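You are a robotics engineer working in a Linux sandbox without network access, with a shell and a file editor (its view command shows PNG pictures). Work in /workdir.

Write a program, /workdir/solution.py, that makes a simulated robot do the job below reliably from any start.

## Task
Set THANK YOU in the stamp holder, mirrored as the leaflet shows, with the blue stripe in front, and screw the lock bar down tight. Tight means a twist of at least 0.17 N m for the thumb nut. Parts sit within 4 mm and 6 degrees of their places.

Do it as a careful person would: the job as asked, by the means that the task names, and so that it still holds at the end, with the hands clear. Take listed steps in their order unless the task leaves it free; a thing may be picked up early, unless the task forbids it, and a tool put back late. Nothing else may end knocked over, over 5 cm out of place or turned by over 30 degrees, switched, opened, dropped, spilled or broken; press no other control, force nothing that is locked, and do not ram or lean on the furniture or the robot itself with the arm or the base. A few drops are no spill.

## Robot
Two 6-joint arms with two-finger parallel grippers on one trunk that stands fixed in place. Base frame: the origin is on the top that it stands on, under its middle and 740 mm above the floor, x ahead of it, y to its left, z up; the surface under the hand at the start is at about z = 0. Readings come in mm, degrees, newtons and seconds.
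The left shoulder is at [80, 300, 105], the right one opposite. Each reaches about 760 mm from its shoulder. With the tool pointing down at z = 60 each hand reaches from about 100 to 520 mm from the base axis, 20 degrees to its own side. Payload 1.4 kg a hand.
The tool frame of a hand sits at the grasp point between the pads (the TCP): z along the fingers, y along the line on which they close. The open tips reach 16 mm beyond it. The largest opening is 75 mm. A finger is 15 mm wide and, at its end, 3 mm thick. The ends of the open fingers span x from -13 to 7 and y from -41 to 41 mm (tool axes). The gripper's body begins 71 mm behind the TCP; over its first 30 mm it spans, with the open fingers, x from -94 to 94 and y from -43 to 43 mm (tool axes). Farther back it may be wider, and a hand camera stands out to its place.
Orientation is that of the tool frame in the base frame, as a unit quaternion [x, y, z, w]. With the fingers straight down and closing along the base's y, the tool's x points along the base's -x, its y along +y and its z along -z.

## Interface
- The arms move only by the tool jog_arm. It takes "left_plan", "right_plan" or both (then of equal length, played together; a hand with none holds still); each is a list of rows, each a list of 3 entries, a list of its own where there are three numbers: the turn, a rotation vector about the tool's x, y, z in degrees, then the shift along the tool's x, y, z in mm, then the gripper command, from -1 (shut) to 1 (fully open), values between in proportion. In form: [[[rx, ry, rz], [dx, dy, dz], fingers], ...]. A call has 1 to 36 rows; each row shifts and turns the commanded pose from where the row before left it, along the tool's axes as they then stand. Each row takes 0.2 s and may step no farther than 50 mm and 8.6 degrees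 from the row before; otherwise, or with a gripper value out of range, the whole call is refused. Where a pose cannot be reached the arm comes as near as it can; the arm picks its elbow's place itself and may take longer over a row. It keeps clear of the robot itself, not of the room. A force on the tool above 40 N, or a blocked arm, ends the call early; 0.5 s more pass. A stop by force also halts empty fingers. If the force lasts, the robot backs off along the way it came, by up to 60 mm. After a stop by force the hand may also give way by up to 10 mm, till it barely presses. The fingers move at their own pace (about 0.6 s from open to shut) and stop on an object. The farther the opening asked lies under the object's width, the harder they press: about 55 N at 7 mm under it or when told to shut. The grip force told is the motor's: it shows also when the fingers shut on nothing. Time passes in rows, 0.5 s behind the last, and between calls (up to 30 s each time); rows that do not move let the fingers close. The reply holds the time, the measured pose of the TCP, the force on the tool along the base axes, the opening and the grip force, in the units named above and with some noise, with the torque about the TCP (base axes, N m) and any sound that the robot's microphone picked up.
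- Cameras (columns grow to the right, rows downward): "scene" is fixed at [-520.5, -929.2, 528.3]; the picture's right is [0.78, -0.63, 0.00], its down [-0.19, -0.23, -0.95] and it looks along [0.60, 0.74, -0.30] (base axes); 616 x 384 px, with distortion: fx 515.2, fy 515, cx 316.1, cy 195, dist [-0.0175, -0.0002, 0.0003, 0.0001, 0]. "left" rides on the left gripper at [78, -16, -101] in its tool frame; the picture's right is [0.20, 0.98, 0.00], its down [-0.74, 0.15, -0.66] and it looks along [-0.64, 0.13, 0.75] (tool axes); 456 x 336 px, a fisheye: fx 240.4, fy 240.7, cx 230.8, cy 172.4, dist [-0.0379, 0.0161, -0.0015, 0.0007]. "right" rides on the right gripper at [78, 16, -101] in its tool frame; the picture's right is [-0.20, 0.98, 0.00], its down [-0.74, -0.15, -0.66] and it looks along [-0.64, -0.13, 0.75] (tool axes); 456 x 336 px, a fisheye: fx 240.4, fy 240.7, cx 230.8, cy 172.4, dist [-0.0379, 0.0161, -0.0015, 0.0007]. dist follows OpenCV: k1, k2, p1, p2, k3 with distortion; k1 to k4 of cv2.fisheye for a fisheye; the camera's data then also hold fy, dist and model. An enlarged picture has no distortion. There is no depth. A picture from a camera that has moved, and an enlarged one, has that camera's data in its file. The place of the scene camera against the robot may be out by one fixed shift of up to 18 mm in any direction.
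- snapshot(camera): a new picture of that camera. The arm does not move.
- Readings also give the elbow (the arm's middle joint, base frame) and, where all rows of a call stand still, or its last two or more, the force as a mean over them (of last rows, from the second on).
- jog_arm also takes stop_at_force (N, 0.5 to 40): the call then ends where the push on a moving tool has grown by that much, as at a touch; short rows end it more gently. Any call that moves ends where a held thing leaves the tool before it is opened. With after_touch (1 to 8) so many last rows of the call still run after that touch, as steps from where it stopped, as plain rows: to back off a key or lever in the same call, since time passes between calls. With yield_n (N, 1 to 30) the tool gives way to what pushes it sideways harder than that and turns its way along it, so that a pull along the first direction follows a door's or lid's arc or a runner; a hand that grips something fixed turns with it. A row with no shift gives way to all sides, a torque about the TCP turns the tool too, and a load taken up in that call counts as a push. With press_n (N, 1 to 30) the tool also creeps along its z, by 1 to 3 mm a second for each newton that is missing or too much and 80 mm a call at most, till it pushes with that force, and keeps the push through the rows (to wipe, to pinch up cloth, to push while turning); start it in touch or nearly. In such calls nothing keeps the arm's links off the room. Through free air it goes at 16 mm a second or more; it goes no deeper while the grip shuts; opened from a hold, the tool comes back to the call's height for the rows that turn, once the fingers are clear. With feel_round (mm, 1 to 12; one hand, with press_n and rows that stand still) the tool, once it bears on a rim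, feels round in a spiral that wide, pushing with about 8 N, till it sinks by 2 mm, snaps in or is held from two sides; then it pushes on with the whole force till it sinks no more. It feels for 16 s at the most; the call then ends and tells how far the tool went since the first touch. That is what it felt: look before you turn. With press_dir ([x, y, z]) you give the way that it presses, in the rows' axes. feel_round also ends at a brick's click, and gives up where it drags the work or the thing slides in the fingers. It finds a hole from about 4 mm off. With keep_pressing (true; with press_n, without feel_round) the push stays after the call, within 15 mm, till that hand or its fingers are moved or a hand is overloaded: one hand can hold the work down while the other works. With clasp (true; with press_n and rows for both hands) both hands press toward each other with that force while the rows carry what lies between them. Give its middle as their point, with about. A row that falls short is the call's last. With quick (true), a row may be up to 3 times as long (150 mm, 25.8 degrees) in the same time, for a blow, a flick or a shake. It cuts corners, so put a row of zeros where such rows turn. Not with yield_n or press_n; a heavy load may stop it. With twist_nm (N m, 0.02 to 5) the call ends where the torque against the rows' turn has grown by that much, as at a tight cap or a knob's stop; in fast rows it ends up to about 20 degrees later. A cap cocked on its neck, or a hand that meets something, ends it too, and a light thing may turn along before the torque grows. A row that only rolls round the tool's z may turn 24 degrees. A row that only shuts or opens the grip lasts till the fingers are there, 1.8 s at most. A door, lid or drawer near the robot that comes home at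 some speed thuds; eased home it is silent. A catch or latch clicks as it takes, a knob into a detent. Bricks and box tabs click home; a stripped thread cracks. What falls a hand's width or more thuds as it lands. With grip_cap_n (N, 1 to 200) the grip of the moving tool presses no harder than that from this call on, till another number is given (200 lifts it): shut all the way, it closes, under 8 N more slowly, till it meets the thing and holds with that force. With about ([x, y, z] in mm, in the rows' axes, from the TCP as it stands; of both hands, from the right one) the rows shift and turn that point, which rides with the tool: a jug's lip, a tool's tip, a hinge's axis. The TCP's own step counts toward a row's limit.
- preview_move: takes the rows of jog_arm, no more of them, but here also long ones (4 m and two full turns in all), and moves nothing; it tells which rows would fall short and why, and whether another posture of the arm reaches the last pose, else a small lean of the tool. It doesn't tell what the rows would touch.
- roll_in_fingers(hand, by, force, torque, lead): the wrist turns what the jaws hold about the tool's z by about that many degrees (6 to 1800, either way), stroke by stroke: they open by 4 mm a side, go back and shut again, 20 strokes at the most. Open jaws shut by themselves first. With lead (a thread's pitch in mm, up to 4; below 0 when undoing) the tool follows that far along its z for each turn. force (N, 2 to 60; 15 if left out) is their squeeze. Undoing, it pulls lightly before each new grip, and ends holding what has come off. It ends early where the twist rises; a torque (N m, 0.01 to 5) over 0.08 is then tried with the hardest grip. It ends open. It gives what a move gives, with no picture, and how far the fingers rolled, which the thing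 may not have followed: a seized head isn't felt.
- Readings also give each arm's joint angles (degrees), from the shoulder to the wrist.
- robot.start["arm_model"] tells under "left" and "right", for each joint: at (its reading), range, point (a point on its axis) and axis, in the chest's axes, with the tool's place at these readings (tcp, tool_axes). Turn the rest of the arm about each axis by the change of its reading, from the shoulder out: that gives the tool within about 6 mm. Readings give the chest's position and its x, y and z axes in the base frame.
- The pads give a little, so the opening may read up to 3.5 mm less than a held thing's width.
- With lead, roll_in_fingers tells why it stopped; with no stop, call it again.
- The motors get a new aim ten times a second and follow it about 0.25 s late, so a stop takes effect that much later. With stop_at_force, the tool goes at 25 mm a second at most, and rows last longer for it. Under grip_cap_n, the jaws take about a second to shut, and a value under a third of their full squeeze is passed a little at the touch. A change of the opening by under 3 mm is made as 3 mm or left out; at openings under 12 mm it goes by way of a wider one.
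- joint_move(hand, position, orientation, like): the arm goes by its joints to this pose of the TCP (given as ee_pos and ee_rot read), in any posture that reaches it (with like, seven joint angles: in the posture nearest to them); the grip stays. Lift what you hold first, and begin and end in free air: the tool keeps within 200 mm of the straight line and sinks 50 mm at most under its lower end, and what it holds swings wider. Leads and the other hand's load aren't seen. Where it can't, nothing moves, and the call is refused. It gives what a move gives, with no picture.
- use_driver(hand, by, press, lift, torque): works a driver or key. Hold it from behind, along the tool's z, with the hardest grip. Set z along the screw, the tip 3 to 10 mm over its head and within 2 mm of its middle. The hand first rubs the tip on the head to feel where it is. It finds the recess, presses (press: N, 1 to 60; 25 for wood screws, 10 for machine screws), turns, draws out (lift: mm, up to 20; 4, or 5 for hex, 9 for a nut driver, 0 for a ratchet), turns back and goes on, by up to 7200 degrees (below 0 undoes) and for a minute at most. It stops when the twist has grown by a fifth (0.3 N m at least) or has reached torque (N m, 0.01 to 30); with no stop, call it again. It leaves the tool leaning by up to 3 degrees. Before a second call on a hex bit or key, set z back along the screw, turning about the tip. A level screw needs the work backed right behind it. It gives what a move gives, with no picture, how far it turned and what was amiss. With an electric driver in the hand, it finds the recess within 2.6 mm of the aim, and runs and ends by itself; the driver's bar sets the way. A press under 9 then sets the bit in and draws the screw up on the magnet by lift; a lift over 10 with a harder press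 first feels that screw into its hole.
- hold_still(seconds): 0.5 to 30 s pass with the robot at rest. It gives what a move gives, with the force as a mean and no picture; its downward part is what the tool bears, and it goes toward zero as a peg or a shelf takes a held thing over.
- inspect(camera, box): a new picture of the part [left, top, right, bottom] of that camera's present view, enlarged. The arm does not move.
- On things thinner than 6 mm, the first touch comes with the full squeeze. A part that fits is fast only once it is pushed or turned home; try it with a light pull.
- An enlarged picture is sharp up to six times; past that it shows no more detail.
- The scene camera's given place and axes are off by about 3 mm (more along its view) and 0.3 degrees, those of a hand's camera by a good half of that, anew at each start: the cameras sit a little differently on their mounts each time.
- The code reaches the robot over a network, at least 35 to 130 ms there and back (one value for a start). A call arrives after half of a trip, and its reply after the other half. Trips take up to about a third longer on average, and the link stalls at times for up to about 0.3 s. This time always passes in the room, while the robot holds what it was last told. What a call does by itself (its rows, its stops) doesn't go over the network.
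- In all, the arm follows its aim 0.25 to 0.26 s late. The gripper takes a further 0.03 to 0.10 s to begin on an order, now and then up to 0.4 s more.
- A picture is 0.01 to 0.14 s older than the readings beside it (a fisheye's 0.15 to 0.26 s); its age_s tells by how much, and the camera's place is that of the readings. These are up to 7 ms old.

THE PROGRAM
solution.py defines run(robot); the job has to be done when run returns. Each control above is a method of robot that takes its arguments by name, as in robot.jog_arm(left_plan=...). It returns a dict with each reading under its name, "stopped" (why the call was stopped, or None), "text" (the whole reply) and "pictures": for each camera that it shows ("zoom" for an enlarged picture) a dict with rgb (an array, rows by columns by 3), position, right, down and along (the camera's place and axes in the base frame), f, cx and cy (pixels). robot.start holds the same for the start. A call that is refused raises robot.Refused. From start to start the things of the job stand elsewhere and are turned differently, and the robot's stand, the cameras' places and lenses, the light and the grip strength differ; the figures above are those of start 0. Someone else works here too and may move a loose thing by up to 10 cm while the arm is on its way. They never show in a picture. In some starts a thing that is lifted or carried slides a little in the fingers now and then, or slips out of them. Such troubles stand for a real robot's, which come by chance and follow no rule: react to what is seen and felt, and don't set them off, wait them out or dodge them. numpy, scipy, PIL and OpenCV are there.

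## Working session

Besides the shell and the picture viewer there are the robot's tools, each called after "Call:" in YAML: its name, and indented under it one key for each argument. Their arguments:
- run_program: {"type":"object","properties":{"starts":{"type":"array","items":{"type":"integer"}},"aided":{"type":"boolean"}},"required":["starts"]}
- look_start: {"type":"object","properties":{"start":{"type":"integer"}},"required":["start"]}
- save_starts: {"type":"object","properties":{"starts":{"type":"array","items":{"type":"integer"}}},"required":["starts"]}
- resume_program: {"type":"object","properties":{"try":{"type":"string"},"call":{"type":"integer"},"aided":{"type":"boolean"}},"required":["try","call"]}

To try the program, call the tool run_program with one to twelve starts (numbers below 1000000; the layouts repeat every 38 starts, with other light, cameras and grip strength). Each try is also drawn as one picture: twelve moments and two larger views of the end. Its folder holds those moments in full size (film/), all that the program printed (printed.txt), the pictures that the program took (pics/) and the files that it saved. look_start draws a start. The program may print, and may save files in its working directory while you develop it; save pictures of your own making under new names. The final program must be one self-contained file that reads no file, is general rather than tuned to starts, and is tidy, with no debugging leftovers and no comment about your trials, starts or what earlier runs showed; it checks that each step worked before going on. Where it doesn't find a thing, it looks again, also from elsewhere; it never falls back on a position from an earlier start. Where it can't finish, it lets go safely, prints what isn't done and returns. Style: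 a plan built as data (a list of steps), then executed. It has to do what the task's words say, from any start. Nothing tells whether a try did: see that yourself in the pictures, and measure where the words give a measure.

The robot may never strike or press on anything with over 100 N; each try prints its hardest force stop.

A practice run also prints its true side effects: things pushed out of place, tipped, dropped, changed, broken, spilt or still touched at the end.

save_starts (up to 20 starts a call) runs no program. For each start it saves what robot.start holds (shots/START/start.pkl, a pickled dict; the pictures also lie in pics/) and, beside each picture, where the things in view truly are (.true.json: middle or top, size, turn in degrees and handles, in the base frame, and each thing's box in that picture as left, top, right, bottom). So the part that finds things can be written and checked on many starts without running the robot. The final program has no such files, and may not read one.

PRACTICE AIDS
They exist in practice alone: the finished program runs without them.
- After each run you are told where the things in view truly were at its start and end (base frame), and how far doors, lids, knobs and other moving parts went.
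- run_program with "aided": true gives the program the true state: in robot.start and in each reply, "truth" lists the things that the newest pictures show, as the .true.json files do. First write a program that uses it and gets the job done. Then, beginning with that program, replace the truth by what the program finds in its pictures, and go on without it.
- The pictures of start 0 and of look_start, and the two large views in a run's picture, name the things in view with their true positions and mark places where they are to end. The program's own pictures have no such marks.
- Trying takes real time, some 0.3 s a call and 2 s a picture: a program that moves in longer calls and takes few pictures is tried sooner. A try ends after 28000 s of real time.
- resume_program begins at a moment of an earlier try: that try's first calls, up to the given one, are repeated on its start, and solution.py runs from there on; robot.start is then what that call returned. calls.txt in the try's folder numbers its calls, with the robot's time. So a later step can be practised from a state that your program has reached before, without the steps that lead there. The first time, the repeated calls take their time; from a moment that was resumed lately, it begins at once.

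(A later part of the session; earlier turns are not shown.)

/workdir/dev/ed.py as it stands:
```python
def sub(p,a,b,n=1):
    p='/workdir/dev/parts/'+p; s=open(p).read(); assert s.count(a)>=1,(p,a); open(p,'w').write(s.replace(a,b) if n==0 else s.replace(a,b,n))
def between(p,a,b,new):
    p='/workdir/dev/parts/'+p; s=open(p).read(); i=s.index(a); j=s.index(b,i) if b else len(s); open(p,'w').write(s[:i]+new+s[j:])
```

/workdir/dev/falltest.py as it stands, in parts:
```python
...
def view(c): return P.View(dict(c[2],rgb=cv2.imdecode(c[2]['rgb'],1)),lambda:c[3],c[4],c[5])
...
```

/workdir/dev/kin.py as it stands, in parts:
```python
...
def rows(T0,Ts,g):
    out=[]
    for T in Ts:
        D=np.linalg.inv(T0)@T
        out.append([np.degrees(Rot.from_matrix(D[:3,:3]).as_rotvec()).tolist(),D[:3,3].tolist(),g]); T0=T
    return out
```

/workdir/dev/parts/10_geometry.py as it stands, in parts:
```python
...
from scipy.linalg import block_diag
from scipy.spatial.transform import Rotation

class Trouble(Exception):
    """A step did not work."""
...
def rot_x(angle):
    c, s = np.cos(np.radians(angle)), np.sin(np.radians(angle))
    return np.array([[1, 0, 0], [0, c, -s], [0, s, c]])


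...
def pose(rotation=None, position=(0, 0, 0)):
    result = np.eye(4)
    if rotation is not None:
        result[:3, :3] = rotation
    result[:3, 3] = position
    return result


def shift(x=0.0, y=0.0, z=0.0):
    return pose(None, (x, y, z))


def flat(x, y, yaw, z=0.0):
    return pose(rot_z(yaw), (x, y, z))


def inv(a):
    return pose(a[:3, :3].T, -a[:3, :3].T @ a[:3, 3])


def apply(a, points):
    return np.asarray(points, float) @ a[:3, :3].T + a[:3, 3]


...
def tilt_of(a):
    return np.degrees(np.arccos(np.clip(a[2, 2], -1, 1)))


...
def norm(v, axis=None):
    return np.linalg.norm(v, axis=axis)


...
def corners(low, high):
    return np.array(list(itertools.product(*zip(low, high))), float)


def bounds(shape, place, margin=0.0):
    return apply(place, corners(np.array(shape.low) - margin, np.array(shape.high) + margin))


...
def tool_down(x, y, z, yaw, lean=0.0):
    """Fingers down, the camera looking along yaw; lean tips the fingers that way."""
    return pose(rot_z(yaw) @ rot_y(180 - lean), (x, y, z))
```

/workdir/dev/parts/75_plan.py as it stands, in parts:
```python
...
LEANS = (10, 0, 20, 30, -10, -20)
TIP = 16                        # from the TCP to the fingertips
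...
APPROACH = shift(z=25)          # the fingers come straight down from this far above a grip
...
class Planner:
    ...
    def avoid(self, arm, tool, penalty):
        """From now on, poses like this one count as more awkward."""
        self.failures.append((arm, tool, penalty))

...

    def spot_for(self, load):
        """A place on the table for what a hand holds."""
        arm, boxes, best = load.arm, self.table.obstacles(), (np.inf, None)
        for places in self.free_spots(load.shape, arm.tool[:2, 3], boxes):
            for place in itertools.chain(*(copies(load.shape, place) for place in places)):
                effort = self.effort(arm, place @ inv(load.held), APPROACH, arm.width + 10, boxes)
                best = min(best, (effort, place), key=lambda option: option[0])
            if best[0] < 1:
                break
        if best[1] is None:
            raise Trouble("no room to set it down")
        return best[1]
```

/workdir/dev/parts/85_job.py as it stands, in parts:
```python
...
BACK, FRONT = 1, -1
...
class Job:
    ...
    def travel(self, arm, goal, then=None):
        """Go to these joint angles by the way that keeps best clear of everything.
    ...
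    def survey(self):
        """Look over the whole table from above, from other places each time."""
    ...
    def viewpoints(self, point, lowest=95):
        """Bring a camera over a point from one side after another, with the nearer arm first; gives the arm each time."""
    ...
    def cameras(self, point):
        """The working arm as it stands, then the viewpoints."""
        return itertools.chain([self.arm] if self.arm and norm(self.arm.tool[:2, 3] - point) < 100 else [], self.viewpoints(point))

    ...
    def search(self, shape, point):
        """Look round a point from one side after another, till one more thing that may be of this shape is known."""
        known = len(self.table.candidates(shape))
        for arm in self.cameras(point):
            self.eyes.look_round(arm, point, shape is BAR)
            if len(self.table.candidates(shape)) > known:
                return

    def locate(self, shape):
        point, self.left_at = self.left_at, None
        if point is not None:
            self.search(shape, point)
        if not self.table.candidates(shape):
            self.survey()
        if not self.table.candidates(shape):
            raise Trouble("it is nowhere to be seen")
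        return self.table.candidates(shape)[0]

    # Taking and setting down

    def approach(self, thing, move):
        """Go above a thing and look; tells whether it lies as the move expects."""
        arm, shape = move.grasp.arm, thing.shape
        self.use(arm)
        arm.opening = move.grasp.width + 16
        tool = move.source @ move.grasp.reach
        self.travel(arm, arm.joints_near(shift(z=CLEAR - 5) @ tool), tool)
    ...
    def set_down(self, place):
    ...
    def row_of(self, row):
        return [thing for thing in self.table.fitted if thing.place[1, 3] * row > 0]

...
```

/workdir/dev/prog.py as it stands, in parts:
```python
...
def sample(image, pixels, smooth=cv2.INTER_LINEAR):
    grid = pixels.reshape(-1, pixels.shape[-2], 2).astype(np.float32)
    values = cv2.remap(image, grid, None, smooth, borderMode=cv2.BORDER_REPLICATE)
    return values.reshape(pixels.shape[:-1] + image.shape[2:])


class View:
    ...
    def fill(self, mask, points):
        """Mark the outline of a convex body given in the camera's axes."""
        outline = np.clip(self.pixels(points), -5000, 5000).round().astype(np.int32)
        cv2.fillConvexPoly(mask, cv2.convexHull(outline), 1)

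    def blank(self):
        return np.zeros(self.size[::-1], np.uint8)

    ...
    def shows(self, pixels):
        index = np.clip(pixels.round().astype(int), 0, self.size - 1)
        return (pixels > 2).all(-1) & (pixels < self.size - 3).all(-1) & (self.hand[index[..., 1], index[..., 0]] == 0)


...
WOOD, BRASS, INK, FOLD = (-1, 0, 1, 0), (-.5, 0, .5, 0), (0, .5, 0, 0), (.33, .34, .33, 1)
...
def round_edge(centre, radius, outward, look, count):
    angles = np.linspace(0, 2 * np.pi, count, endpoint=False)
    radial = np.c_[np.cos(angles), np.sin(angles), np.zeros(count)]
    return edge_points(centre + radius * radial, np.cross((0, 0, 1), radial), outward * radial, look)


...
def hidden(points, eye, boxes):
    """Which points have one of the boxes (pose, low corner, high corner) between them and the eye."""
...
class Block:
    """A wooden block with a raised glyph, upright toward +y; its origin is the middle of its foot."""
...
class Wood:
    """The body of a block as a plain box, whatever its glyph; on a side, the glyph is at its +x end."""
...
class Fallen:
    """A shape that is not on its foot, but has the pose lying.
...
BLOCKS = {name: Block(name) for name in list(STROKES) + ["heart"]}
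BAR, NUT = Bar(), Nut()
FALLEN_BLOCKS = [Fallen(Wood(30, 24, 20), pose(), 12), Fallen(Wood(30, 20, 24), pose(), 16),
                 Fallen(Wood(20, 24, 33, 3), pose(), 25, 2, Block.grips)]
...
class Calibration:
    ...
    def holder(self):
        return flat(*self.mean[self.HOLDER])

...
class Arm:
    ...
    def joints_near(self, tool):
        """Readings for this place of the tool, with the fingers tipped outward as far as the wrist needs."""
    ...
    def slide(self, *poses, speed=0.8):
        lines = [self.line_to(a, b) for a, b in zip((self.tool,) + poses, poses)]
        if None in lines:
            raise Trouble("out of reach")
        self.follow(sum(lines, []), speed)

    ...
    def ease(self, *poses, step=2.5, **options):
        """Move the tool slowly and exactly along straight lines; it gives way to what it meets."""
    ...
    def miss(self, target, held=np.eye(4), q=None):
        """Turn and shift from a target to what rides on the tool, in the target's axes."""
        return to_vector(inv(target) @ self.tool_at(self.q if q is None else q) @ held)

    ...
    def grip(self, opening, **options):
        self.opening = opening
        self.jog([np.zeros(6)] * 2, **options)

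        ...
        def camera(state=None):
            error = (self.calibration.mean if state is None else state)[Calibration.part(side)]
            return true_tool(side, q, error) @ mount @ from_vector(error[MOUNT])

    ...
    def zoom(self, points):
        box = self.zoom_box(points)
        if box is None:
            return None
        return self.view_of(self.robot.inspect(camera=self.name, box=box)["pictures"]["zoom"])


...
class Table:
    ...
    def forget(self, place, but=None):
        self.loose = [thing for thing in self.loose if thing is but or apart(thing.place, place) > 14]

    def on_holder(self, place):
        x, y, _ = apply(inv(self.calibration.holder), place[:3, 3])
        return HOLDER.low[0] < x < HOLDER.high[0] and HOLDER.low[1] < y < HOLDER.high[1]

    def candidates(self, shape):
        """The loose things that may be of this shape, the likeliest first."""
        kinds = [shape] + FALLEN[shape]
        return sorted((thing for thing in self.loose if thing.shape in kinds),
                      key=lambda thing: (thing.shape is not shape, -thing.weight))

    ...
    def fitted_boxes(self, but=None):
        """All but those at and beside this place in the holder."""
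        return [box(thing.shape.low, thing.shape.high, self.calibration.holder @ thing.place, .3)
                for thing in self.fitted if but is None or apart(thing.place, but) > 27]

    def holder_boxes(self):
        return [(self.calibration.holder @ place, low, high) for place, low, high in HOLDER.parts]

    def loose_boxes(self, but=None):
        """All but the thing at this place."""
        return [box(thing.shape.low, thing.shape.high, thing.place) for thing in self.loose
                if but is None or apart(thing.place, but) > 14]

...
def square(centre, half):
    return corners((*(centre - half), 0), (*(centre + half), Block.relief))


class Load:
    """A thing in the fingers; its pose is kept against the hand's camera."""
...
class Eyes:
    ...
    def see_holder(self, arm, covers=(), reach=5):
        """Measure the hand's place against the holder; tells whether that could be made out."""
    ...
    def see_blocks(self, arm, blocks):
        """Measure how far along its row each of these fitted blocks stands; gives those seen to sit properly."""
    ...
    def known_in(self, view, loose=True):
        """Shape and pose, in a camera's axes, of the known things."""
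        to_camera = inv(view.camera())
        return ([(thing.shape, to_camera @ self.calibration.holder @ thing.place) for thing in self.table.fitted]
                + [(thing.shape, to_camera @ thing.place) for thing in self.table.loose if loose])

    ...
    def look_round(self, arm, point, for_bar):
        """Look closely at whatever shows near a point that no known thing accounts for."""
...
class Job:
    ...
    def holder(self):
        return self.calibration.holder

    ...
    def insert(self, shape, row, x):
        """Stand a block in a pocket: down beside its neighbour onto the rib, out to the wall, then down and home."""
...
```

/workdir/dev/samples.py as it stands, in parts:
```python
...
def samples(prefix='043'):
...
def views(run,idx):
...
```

View /tmp/a.png

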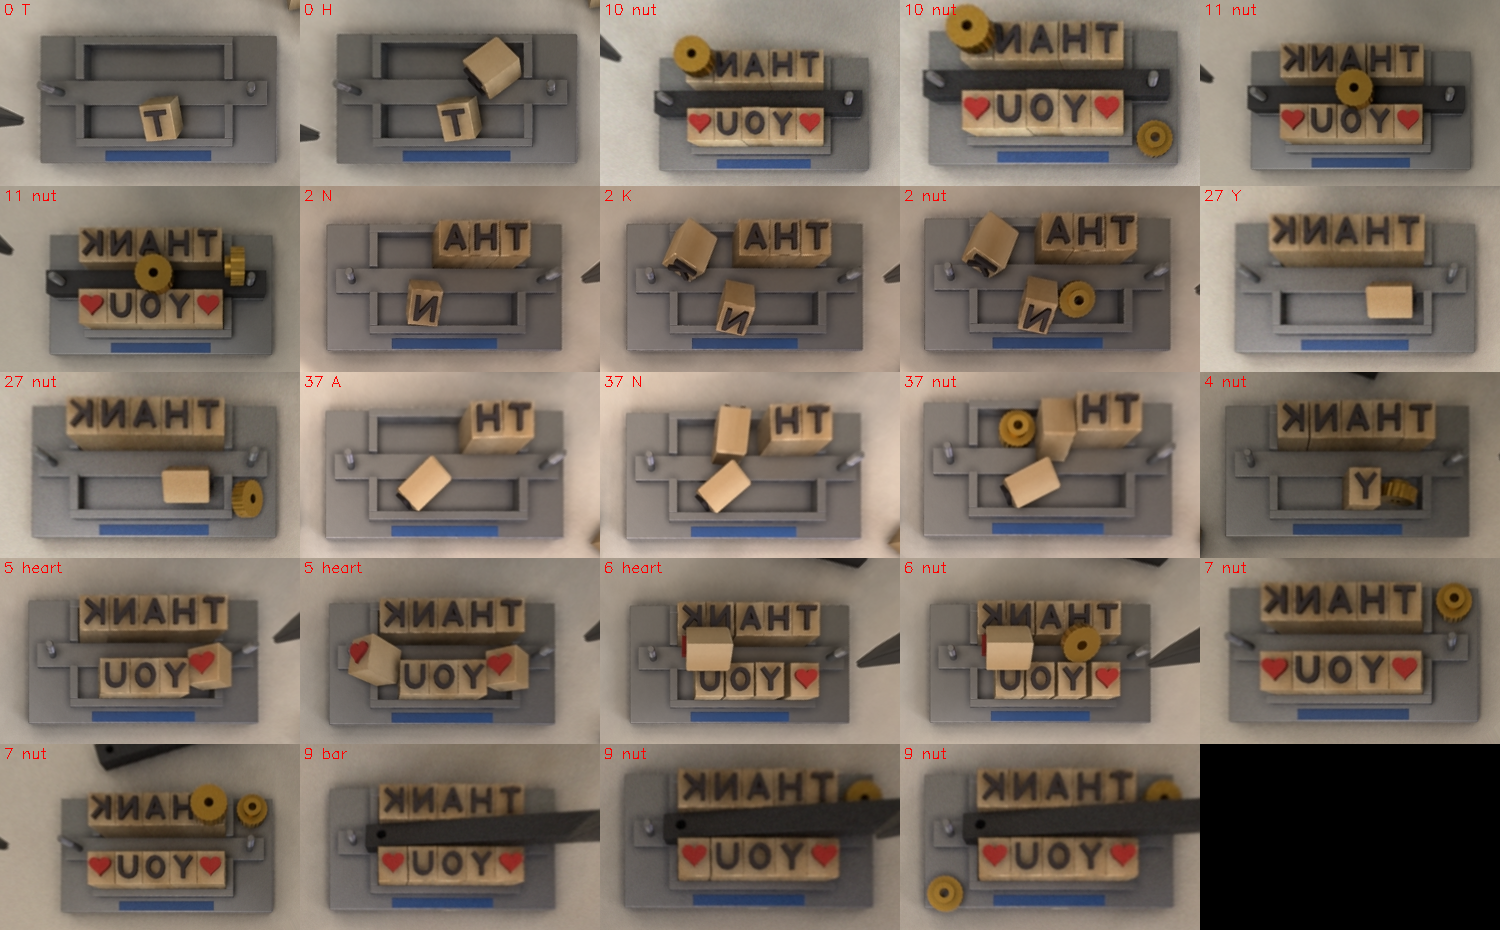

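```bash
cd /workdir && cat > /tmp/t.py <<'E'
import sys; sys.path.insert(0,'/workdir/dev')
from samples import *
S=samples(); rows=[]
for k,vi in ((3,0),(6,4),(12,3),(17,1),(20,0),(25,3)):
    run,name,idx,t,_=S[k]; j,vs=views(run,idx); v=vs[vi]
    r,g,b=np.moveaxis(np.log(v.rgb),-1,0); free=v.hand==0
    base=v.blank(); v.fill(base,P.bounds(P.HOLDER,P.inv(v.camera())@j.holder)); 
    ms=[(r-b-np.median((r-b)[free]))/1.2+.2,(g-b-np.median((g-b)[free]))/1.2+.2,(np.percentile(r[free],70)-r)/2]
    ims=[v.picture['rgb'][...,::-1]]+[cv2.applyColorMap((np.clip(m,0,1)*255).astype(np.uint8),cv2.COLORMAP_JET) for m in ms]
    rows.append(np.vstack([cv2.resize(i,(270,270),interpolation=cv2.INTER_AREA) for i in ims]))
cv2.imwrite('/tmp/a.png',np.hstack(rows))
E
python /tmp/t.py
```

```text
(no output)
```

View /tmp/a.png

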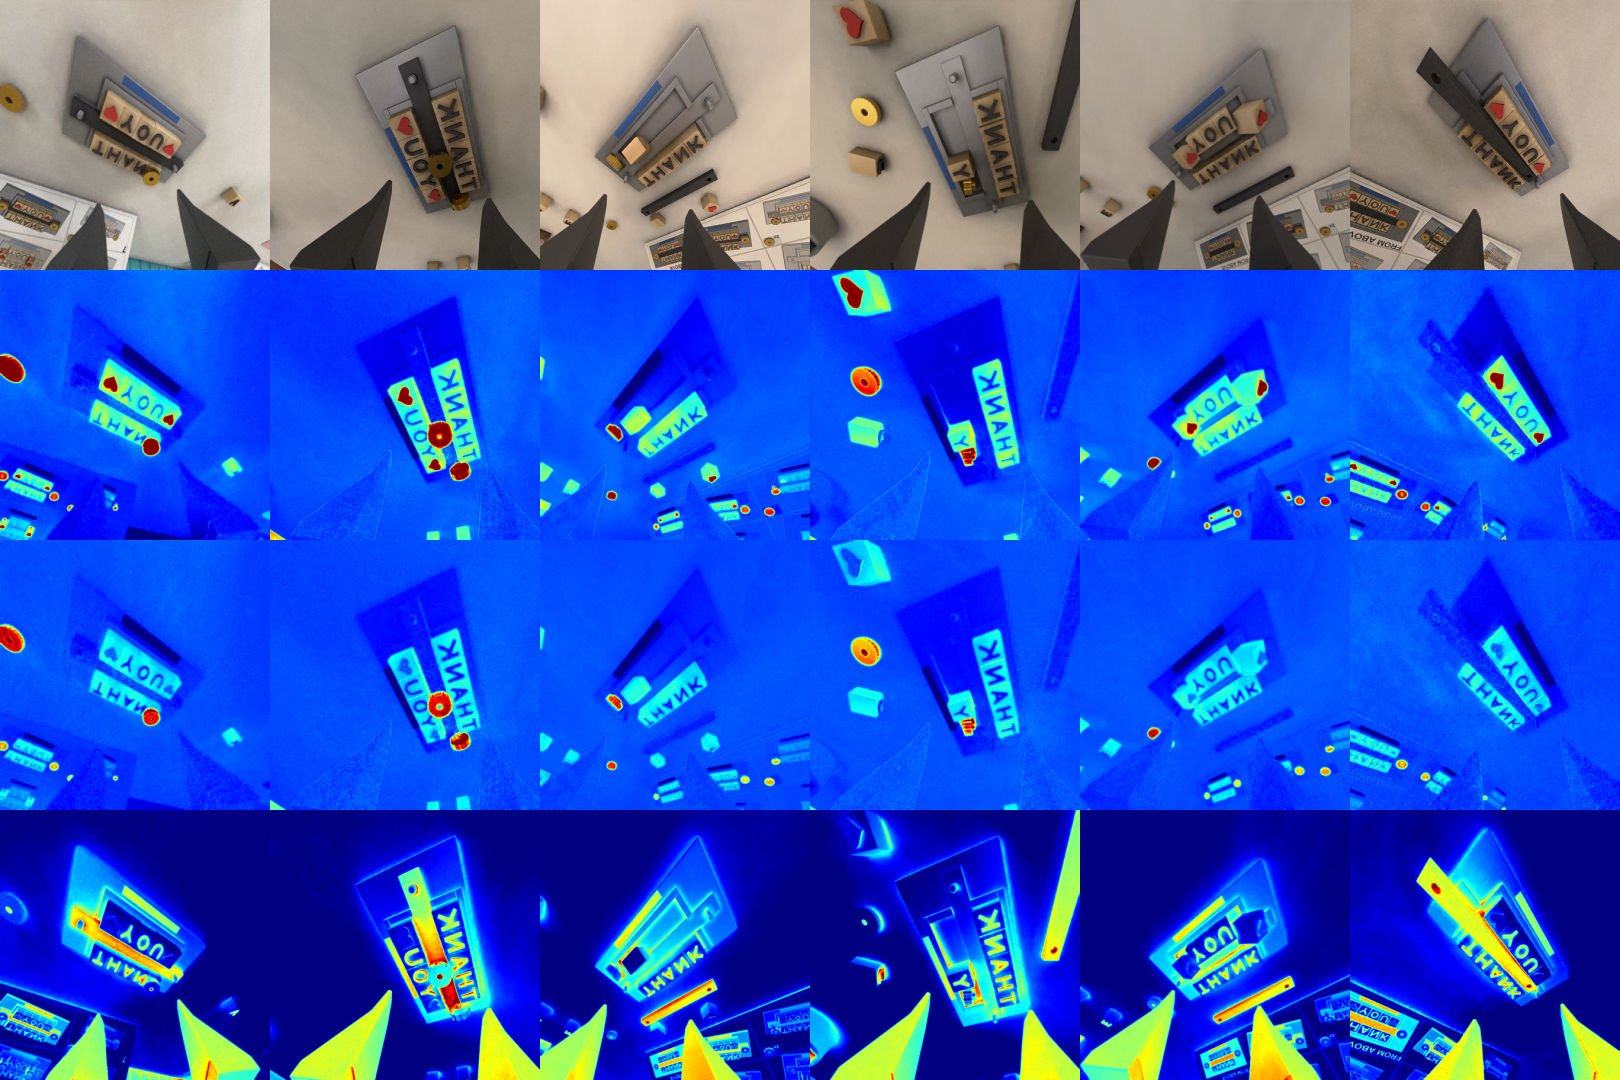

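```bash
cd /workdir && cat dev/build.py | head -8 && cat > dev/parts/45_stray.py <<'E'
# ------------------------------------------------- things that lie anyhow

class Solid:
    """Points spread evenly over a convex body round its middle, with their outward directions."""

    def __init__(self, shape, vertices, least):
        self.shape, self.least, self.middle = shape, least, (vertices.min(0) + vertices.max(0)) / 2
        self.vertices = vertices - self.middle
        hull, random = ConvexHull(self.vertices), np.random.default_rng(0)
        a, b, c = self.vertices[hull.simplices.T]
        areas = np.cumsum(norm(np.cross(b - a, c - a), 1))
        faces = np.searchsorted(areas, np.linspace(0, areas[-1], 300))
        self.points = (random.dirichlet((1, 1, 1), len(faces)).T[..., None] * np.array([a, b, c])[:, faces]).sum(0)
        self.normals = hull.equations[faces, :3]


BLOCK_SOLID = Solid(Wood(20, 24, 30), corners(Block.low, Block.high), .3)
SOLIDS = {BAR: Solid(BAR, corners(BAR.low, BAR.high), .5), NUT: Solid(NUT, np.vstack([
    round_edge((0, 0, z), radius, 1, BRASS, 24)[:, :3]
    for z, radius in ((0, NUT.boss_radius), (NUT.boss, NUT.radius), (NUT.high[2], NUT.radius))]), .3)}
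SOLIDS |= dict.fromkeys(list(BLOCKS.values()) + FALLEN_BLOCKS, BLOCK_SOLID)


def stuff_in(view, solid, known):
    """How much each pixel looks like a solid's stuff, from -1 to 1; the known things of its kind count for nothing."""
    red, green, blue = np.moveaxis(np.log(view.rgb), -1, 0)
    warm, yellow, light = (image - np.median(image[view.hand == 0]) for image in (red - blue, green - blue, red))
    disc = cv2.getStructuringElement(cv2.MORPH_ELLIPSE, (7, 7))
    if solid.shape is BAR:
        alike = cv2.morphologyEx(np.minimum(-.75 - light, warm + .4) / .3, cv2.MORPH_OPEN, disc)
    else:
        alike = cv2.morphologyEx((yellow - .48) / .15 if solid.shape is NUT else np.minimum(warm - .15, .5 - yellow) / .1,
                                 cv2.MORPH_CLOSE, disc)
    accounted = view.blank()
    for shape, place in known:
        if SOLIDS.get(shape, SOLIDS.get(getattr(shape, "shape", None))) is solid and place[2, 3] > 20:
            view.fill(accounted, bounds(shape, place, 1.5))
    return np.clip(alike, -1, 1 - accounted.astype(np.float32)) * (view.hand == 0)


def find_stray(solid, views, stuffs, boxes, centre):
    """The pose near a point in which a solid best fills the stuff that the views show, and how well; boxes may hide it."""
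    step, origin = 2.0, np.r_[centre - 170, 0]
    grid = origin + step * np.moveaxis(np.indices((171, 171, 50), np.float32), 0, -1)
    eyes = np.array([view.camera()[:3, 3] for view in views] + [np.r_[centre, 1e5]])
    shaded, low = np.zeros(grid.shape[:3] + (len(eyes),), bool), grid[..., 2] < 46
    shaded[low] = np.transpose([hidden(grid[low], eye, boxes) for eye in eyes])
    gains = np.stack([np.where(view.shows(pixels), sample(stuff, pixels), 0) for view, stuff in zip(views, stuffs)
                      for pixels in [view.pixels(apply(inv(view.camera()), grid))]], -1) * ~shaded[..., :-1]
    gains[shaded[..., -1] | (grid[..., 2] == 0)] = -1

    def worth(turns, middles):
        index = ((solid.points @ turns.transpose(0, 2, 1) + middles[:, None] - origin) / step).round().astype(int)
        rays = (eyes[:-1] - middles[:, None]) @ turns
        facing = np.maximum(solid.normals @ (rays / norm(rays, 2)[..., None]).transpose(0, 2, 1), 0)
        return 4 * (gains[tuple(np.clip(index, 0, np.array(grid.shape[:3]) - 1).transpose(2, 0, 1))] * facing).mean((1, 2))

    random, count = np.random.default_rng(0), 600
    odds = np.maximum(gains.mean(3).ravel(), 1e-3).astype(float) ** 4
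    middles = grid.reshape(-1, 3)[random.choice(len(odds), count, p=odds / odds.sum())]
    turns, worths = Rotation.random(count, random).as_matrix(), np.full(count, -np.inf)
    leverage = 1 / np.array([norm(np.delete(solid.vertices, axis, 1), 1).max() for axis in range(3)])
    for size in np.geomspace(10, .4, 150):
        sizes = size * random.random((len(turns), 1))
        tried = (turns @ Rotation.from_rotvec(2 * sizes * leverage * random.normal(size=middles.shape)).as_matrix(),
                 middles + sizes * random.normal(size=middles.shape))
        better = (tried_worths := worth(*tried)) > worths
        turns[better], middles[better], worths[better] = tried[0][better], tried[1][better], tried_worths[better]
        keep = np.argsort(-worths)[:int(.98 * len(turns)) + 1]
        turns, middles, worths = turns[keep], middles[keep], worths[keep]
    return pose(turns[0], middles[0]), worths[0]
E
python - <<'E'
import sys; sys.path.insert(0,'/workdir/dev')
from ed import *
sub('10_geometry.py','from scipy.spatial.transform import Rotation','from scipy.spatial import ConvexHull\nfrom scipy.spatial.transform import Rotation')
E
python dev/build.py
cat > dev/straytest.py <<'E'
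import sys; sys.path.insert(0,'/workdir/dev')
from samples import *
import time
S=samples(sys.argv[1]); ims=[]
pick=[int(a) for a in sys.argv[2:]] or range(len(S))
for k in pick:
    run,name,idx,t,alls=S[k]; j,vs=views(run,idx); shape=dict(P.BLOCKS,bar=P.BAR,nut=P.NUT)[name]; solid=P.SOLIDS[shape]; t0=time.time()
    st=[P.stuff_in(v,solid,j.eyes.known_in(v)) for v in vs]
    place,w=P.find_stray(solid,vs,st,j.table.holder_boxes()+j.table.fitted_boxes()+j.table.loose_boxes(),j.holder[:2,3])
    p=P.inv(j.holder)@place; near=min(alls,key=lambda a:P.norm(a[:3]-p[:3,3]),default=np.zeros(5))
    print(k,run[9:],name,'w %.2f'%w,p[:3,3].round(),'err',(p[:3,3]-near[:3]).round(),'tilt %.0f/%.0f'%(P.tilt_of(p),near[4]),'' if t is not None else 'OFF','%.0fs'%(time.time()-t0),flush=True)
    row=[]
    for v in (vs[0],vs[-1]):
        px=v.pixels(P.apply(P.inv(v.camera())@place,solid.vertices)); c=px.mean(0); h=max(45,np.ptp(px,axis=0).max()*.6); K=75/h
        M=np.array([[K,0,75-K*c[0]],[0,K,75-K*c[1]]]); im=cv2.warpAffine(v.picture['rgb'][...,::-1].copy(),M,(150,150))
        cv2.polylines(im,[cv2.convexHull(((px-c)*K+75).round().astype(np.int32))],True,(0,255,0),1); row.append(im)
    im=np.hstack(row); cv2.putText(im,'%d %.2f'%(k,w),(3,14),0,.5,(0,0,255),1); ims.append(im)
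ims+=[ims[0]*0]*(-len(ims)%5)
cv2.imwrite('/tmp/a.png',np.vstack([np.hstack(ims[k:k+5]) for k in range(0,len(ims),5)]))
E
timeout 500 python dev/straytest.py 043 0 1 2 3 5 17 20 25
```

```text
import glob
src='\n\n'.join(open(f).read().strip('\n')+'\n' for f in sorted(glob.glob('/workdir/dev/parts/*.py')))
open('/workdir/dev/prog.py','w').write(src)
compile(src,'prog.py','exec')
0 0 T w 0.82 [  8. -21.  30.] err [-1. -1. -1.] tilt 28/22  14s
1 0 H w 1.02 [31. 16. 28.] err [1. 2. 1.] tilt 100/79  14s
2 0 nut w 0.07 [139. 183.  62.] err [109. 169.  35.] tilt 142/79 OFF 14s
3 10 nut w 1.03 [-38.  22.  51.] err [ 1. -0. -1.] tilt 18/0  15s
5 11 nut w 1.11 [ 4. -1. 44.] err [ 1.  1. -1.] tilt 11/0  14s
17 4 nut w 0.17 [ 29. -23.  37.] err [-4. -2. 13.] tilt 80/90  13s
20 5 nut w 0.26 [154.  48.   6.] err [113.  64. -30.] tilt 22/42 OFF 13s
25 9 bar w 1.09 [22.  2. 39.] err [ 0.  1. -2.] tilt 150/14  16s
```

```bash
cd /workdir && timeout 570 python dev/straytest.py 043 | awk '{printf "%s | ", $0; if (NR%2==0) print ""}' | sed 's/  */ /g'
```

```text
0 0 T w 0.82 [ 8. -21. 30.] err [-1. -1. -1.] tilt 28/22 14s | 1 0 H w 1.02 [31. 16. 28.] err [1. 2. 1.] tilt 100/79 14s | 
2 0 nut w 0.07 [139. 183. 62.] err [109. 169. 35.] tilt 142/79 OFF 13s | 3 10 nut w 1.03 [-38. 22. 51.] err [ 1. -0. -1.] tilt 18/0 14s | 
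4 10 nut w 1.06 [-38. 21. 51.] err [ 1. -1. -1.] tilt 16/0 14s | 5 11 nut w 1.11 [ 4. -1. 44.] err [ 1. 1. -1.] tilt 11/0 15s | 
6 11 nut w 1.11 [ 4. -1. 45.] err [1. 1. 0.] tilt 6/0 14s | 7 2 N w 0.69 [-19. -19. 28.] err [ 1. 1. -4.] tilt 38/28 15s | 
8 2 K w 0.95 [-42. 18. 24.] err [ 1. 3. -7.] tilt 121/77 14s | 9 2 nut w 0.80 [ 17. -16. 19.] err [-1. 1. -3.] tilt 36/161 14s | 
10 27 Y w 0.96 [ 28. -17. 27.] err [-1. 0. -0.] tilt 82/90 15s | 11 27 O w 0.97 [ 29. -18. 25.] err [-0. -1. -2.] tilt 94/90 OFF 14s | 
12 27 nut w 0.70 [ 67. -27. 19.] err [ 1. 0. -4.] tilt 58/50 13s | 13 37 A w 0.81 [-20. -17. 29.] err [1. 1. 1.] tilt 102/101 15s | 
14 37 N w 0.93 [-14. 15. 30.] err [ 0. -3. -1.] tilt 76/88 15s | 15 37 nut w 0.78 [-25. 21. 21.] err [-1. 1. 2.] tilt 126/180 14s | 
16 4 U w 0.61 [ -27. -135. 7.] err [ -27. -135. 7.] tilt 130/0 OFF 14s | 17 4 nut w 0.17 [ 29. -23. 37.] err [-4. -2. 13.] tilt 80/90 14s | 
18 5 heart w 0.84 [ 42. -14. 28.] err [ 1. 2. -8.] tilt 119/42 15s | 19 5 heart w 0.94 [-53. -10. 38.] err [-0. -0. -2.] tilt 139/44 14s | 
20 5 nut w 0.26 [154. 48. 6.] err [113. 64. -30.] tilt 22/42 OFF 14s | 21 6 heart w 0.38 [-31. 0. 45.] err [-0. 1. -2.] tilt 94/90 15s | 
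22 6 nut w 1.01 [20. 3. 44.] err [-0. -0. -1.] tilt 17/38 14s | 23 7 nut w 0.84 [72. 32. 13.] err [ 0. 0. -6.] tilt 16/180 14s | 
24 7 nut w 1.07 [43. 19. 51.] err [ 1. 1. -1.] tilt 24/0 14s | 25 9 bar w 1.09 [22. 2. 39.] err [ 0. 1. -2.] tilt 150/14 16s | 
26 9 nut w 0.25 [77. 26. 22.] err [1. 4. 3.] tilt 113/0 16s | 27 9 nut w 0.85 [-74. -43. 14.] err [-0. 0. -5.] tilt 35/180 15s | 
```

View /tmp/a.png

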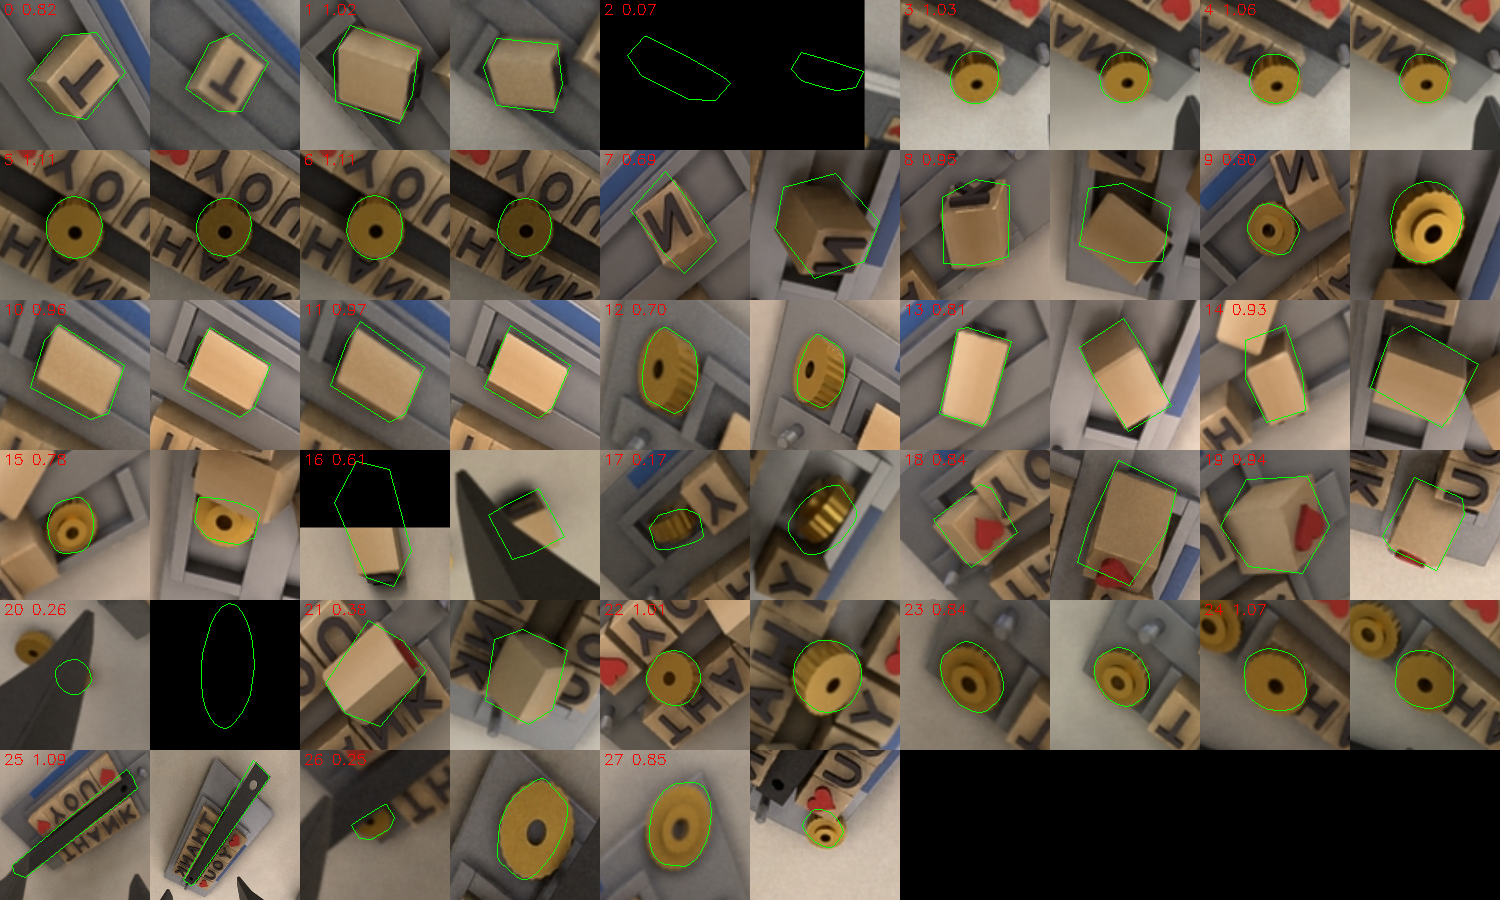

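```bash
cd /workdir && cat > dev/parts/45_stray.py <<'E'
# ------------------------------------------------- things that lie anyhow

class Solid:
    """A convex body: points spread evenly over it, counted from its middle, and their outward directions."""
    patch = 8.0     # the area that a point stands for

    def __init__(self, shape, vertices, least_fit):
        self.shape, self.least_fit, self.middle = shape, least_fit, (vertices.min(0) + vertices.max(0)) / 2
        hull = ConvexHull(vertices - self.middle)
        a, b, c = triangles = hull.points[hull.simplices.T]
        faces = np.searchsorted(np.cumsum(norm(np.cross(b - a, c - a), 1) / 2), np.arange(0, hull.area - 1, self.patch))
        self.points = (np.random.default_rng(0).dirichlet((1, 1, 1), len(faces)).T[..., None] * triangles[:, faces]).sum(0)
        self.normals = hull.equations[faces, :3]

    def as_it_lies(self, place):
        """The fallen shape that it is with its middle at this pose, and the place of that, a little under it."""
        foot = flat(*place[:2, 3], np.degrees(np.arctan2(place[1, 0], place[0, 0])), apply(place, self.points)[:, 2].min() - 2)
        return Fallen(self.shape, inv(foot) @ place @ shift(*-self.middle), place[2, 3] - foot[2, 3]), foot


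NUT_RINGS = [round_edge((0, 0, z), radius, 1, BRASS, 24)[:, :3]
             for z, radius in ((0, NUT.boss_radius), (NUT.boss, NUT.radius), (NUT.high[2], NUT.radius))]
SOLIDS = (dict.fromkeys(BLOCKS.values(), Solid(Wood(20, 24, 30), corners(Block.low, Block.high), .25))
          | {BAR: Solid(BAR, corners(BAR.low, BAR.high), .5), NUT: Solid(NUT, np.vstack(NUT_RINGS), .15)})


def stuff_in(view, solid, known):
    """How much each pixel looks like a solid's stuff, from -1 to 1; the known things of its kind count for nothing."""
    red, green, blue = np.moveaxis(np.log(view.rgb), -1, 0)
    warm, yellow, light = (image - np.median(image[view.hand == 0]) for image in (red - blue, green - blue, red))
    alike = {BAR: np.minimum(-.75 - light, warm + .4) / .3, NUT: (yellow - .43) / .12}.get(
        solid.shape, np.minimum(warm - .15, .5 - yellow) / .1)
    alike = cv2.morphologyEx(alike, cv2.MORPH_OPEN if solid.shape is BAR else cv2.MORPH_CLOSE, np.ones((6, 6), np.uint8))
    accounted = view.blank()
    for shape, place in known:
        if place[2, 3] > 20 and any(shape in [kind] + FALLEN[kind] for kind in SOLIDS if SOLIDS[kind] is solid):
            view.fill(accounted, bounds(shape, place, 1.5))
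    return np.clip(alike, -1, 1.0 - accounted)


class Space:
    """The room round a point, in cells: how each looks in each of several views, and which the boxes take up."""
    step, size = 2.0, np.array([171, 171, 50])

    def __init__(self, centre, views, stuffs, boxes):
        self.cells = np.r_[centre - 170, 0] + self.step * np.moveaxis(np.indices(self.size), 0, -1)
        self.eyes = np.array([view.camera()[:3, 3] for view in views])
        shaded, low = np.zeros((*self.size, len(views) + 1), bool), self.cells[..., 2] < 46
        shaded[low] = np.transpose([hidden(self.cells[low], eye, boxes) for eye in [*self.eyes, np.r_[centre, 1e5]]])
        pixels = (view.pixels(apply(inv(view.camera()), self.cells)) for view in views)
        self.looks = np.stack([sample(stuff.astype(np.float32), p) * view.shows(p)
                               for view, stuff, p in zip(views, stuffs, pixels)], -1) * ~shaded[..., :-1]
        self.taken = shaded[..., -1] | (self.cells[..., 2] == 0)

    def fits(self, solid, turns, middles):
        """How much of its stuff the solid covers in each of these poses: about 1 where it is in plain view."""
        index = (solid.points @ turns.transpose(0, 2, 1) + middles[:, None] - self.cells[0, 0, 0]) / self.step
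        index = tuple(np.clip(index.round().astype(int), 0, self.size - 1).transpose(2, 0, 1))
        rays = (self.eyes - middles[:, None]) @ turns
        facing = np.maximum(solid.normals @ (rays / norm(rays, 2)[..., None]).transpose(0, 2, 1), 0)
        return 4 * (self.looks[index] * facing).mean((1, 2)) - 1.5 * self.taken[index].mean(1)

    def best_pose(self, solid, count=600):
        """The pose of the solid that fits best, and how well: many random ones are improved, and the poorer dropped."""
        random = np.random.default_rng(0)
        odds = np.maximum(self.looks.mean(3, dtype=float).ravel(), 1e-3) ** 4
        middles = random.choice(self.cells.reshape(-1, 3), count, p=odds / odds.sum())
        turns, fits = Rotation.from_quat(random.normal(size=(count, 4))).as_matrix(), np.full(count, -np.inf)
        radii = np.array([norm(np.delete(solid.points, axis, 1), 1).max() for axis in range(3)])
        for size in np.geomspace(10, .4, 150):
            shifts, spins = size * random.random((len(fits), 1)) * random.normal(size=(2, len(fits), 3))
            tried = turns @ Rotation.from_rotvec(2 * spins / radii).as_matrix(), middles + shifts
            better = (tried_fits := self.fits(solid, *tried)) > fits
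            turns[better], middles[better], fits[better] = tried[0][better], tried[1][better], tried_fits[better]
            keep = np.argsort(-fits)[:int(.98 * len(fits)) + 1]
            turns, middles, fits = turns[keep], middles[keep], fits[keep]
        return pose(turns[0], middles[0]), fits[0]
E
python - <<'E'
import sys; sys.path.insert(0,'/workdir/dev')
from ed import *
sub('75_plan.py','''    def spot_for(self, load):''','''    def pinch(self, solid, place):
        """The arm, the pose of its tool and the width of the best grip on a solid that lies anyhow."""
        points, normals = apply(place, solid.points), solid.normals @ place[:3, :3].T
        boxes = self.table.loose_boxes() + self.table.holder_boxes() + self.table.fitted_boxes()
        grips = []
        for yaw, lean, sway, along, bite in itertools.product(
                range(0, 360, 15), LEANS, (0, -18, 18), range(-60, 61, 20) if solid.shape is BAR else (0,), range(8, -9, -3)):
            tool = tool_down(*apply(place, (along, 0, 0)), yaw, lean) @ pose(rot_x(sway)) @ shift(z=bite - TIP)
            (x, y, z), across = apply(inv(tool), points).T, normals @ tool[:3, 1]
            between = (abs(x) < 7) & (z < TIP - 1)
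            contact = min(np.maximum(side * across[between] - .8, 0).sum() for side in (-1, 1)) / .2 * solid.patch
            if contact > 15 and np.ptp(y[between]) < 42:
                grips.append((200 / contact + .02 * (abs(lean) + abs(sway) + abs(along)),
                              tool @ shift(y=(y[between].min() + y[between].max()) / 2), np.ptp(y[between])))
        best = (np.inf, None)
        for (cost, tool, width), arm in itertools.product(sorted(grips, key=lambda grip: grip[0]), self.arms):
            if cost < best[0]:
                effort = sum(self.effort(arm, tool, APPROACH, width + play, boxes) for play in (0, 12)) / 2
                best = min(best, (cost + effort, arm, tool, width), key=lambda option: option[0])
        if best[1] is None:
            raise Trouble("the fingers cannot get at it")
        return best[1:]

    def spot_for(self, load):''')
sub('85_job.py','''        """Look round a point from one side after another, till one more thing that may be of this shape is known."""
        known = len(self.table.candidates(shape))
        for arm in self.cameras(point):
            self.eyes.look_round(arm, point, shape is BAR)
            if len(self.table.candidates(shape)) > known:
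                return
''','''        """Look round a point from one side after another; tells whether that has shown one more thing of this shape."""
        known = len(self.table.candidates(shape))
        for arm in self.cameras(point):
            self.eyes.look_round(arm, point, shape is BAR)
            if len(self.table.candidates(shape)) > known:
                return True
        return False

    def find_stray(self, solid, point):
        """Look at a point from all sides; gives the pose of a solid that lies near it, or None."""
        views, table = [], self.table
        for arm in self.viewpoints(point, 125):
            self.eyes.see_holder(arm)
            self.eyes.see_blocks(arm, self.row_of(FRONT) + self.row_of(BACK))
            views.append(arm.zoom(square(point, 100)))
        if len(views) < 2:
            return None
        space = Space(point, views, [stuff_in(view, solid, self.eyes.known_in(view)) for view in views],
                      table.loose_boxes() + table.holder_boxes() + table.fitted_boxes())
        place, fit = space.best_pose(solid)
        return place if fit > solid.least_fit else None

    def retrieve(self, shape, point):
        """If a thing has fallen on the holder or against something near this point, bring it to the bare table."""
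        solid = SOLIDS[shape]
        place = self.find_stray(solid, point)
        if place is None or not self.table.on_holder(place) and self.search(shape, place[:2, 3]):
            return
        self.left_at = place[:2, 3]
        arm, tool, width = self.planner.pinch(solid, place)
        self.planner.avoid(arm, tool, 2)
        arm.opening = width + 12
        self.travel(arm, arm.joints_near(shift(z=25) @ tool @ shift(z=-25)), tool)
        self.eyes.see_holder(arm)
        arm.ease(tool @ shift(z=-24), tool @ shift(z=-23), tool, step=4)
        if abs(arm.miss(tool)[3:]).max() > 7:
            raise Trouble("the fingers did not get round it")
        arm.grip(0, grip_cap_n=200)
        lying, foot = solid.as_it_lies(place)
        held = inv(arm.tool) @ foot
        arm.slide(shift(z=CLEAR - foot[2, 3]) @ arm.tool, speed=.2)
        if arm.width < 7:
            raise Trouble("the grip missed it")
        arm.load = Load(arm, lying, held)
        self.set_down(spot := self.planner.spot_for(arm.load))
        self.table.forget(spot)
        self.left_at = None
        self.search(shape, spot[:2, 3])
''')
between('85_job.py','    def locate(self, shape):','    # Taking and setting down','''    def locate(self, shape):
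        """The likeliest loose thing of this shape; one that has gone astray is sought ever more widely."""
        point, self.left_at = self.left_at, None
        if point is not None and (self.table.on_holder(shift(*point, 0)) and self.retrieve(shape, self.holder[:2, 3])
                                  or not self.search(shape, point)):
            self.retrieve(shape, self.holder[:2, 3])
        if not self.table.candidates(shape):
            self.survey()
        if not self.table.candidates(shape):
            self.retrieve(shape, self.holder[:2, 3] if point is None else point)
        if not self.table.candidates(shape):
            raise Trouble("it is nowhere to be seen")
        return self.table.candidates(shape)[0]

''')
E
grep -n "row_of" dev/parts/*.py
```

```text
dev/parts/85_job.py:160:            self.eyes.see_blocks(arm, self.row_of(FRONT) + self.row_of(BACK))
dev/parts/85_job.py:397:    def row_of(self, row):
dev/parts/85_job.py:413:        neighbour = min(self.row_of(row), key=lambda other: abs(other.place[0, 3] - x), default=None)
dev/parts/85_job.py:450:            amiss = self.confirm(self.row_of(row))
```

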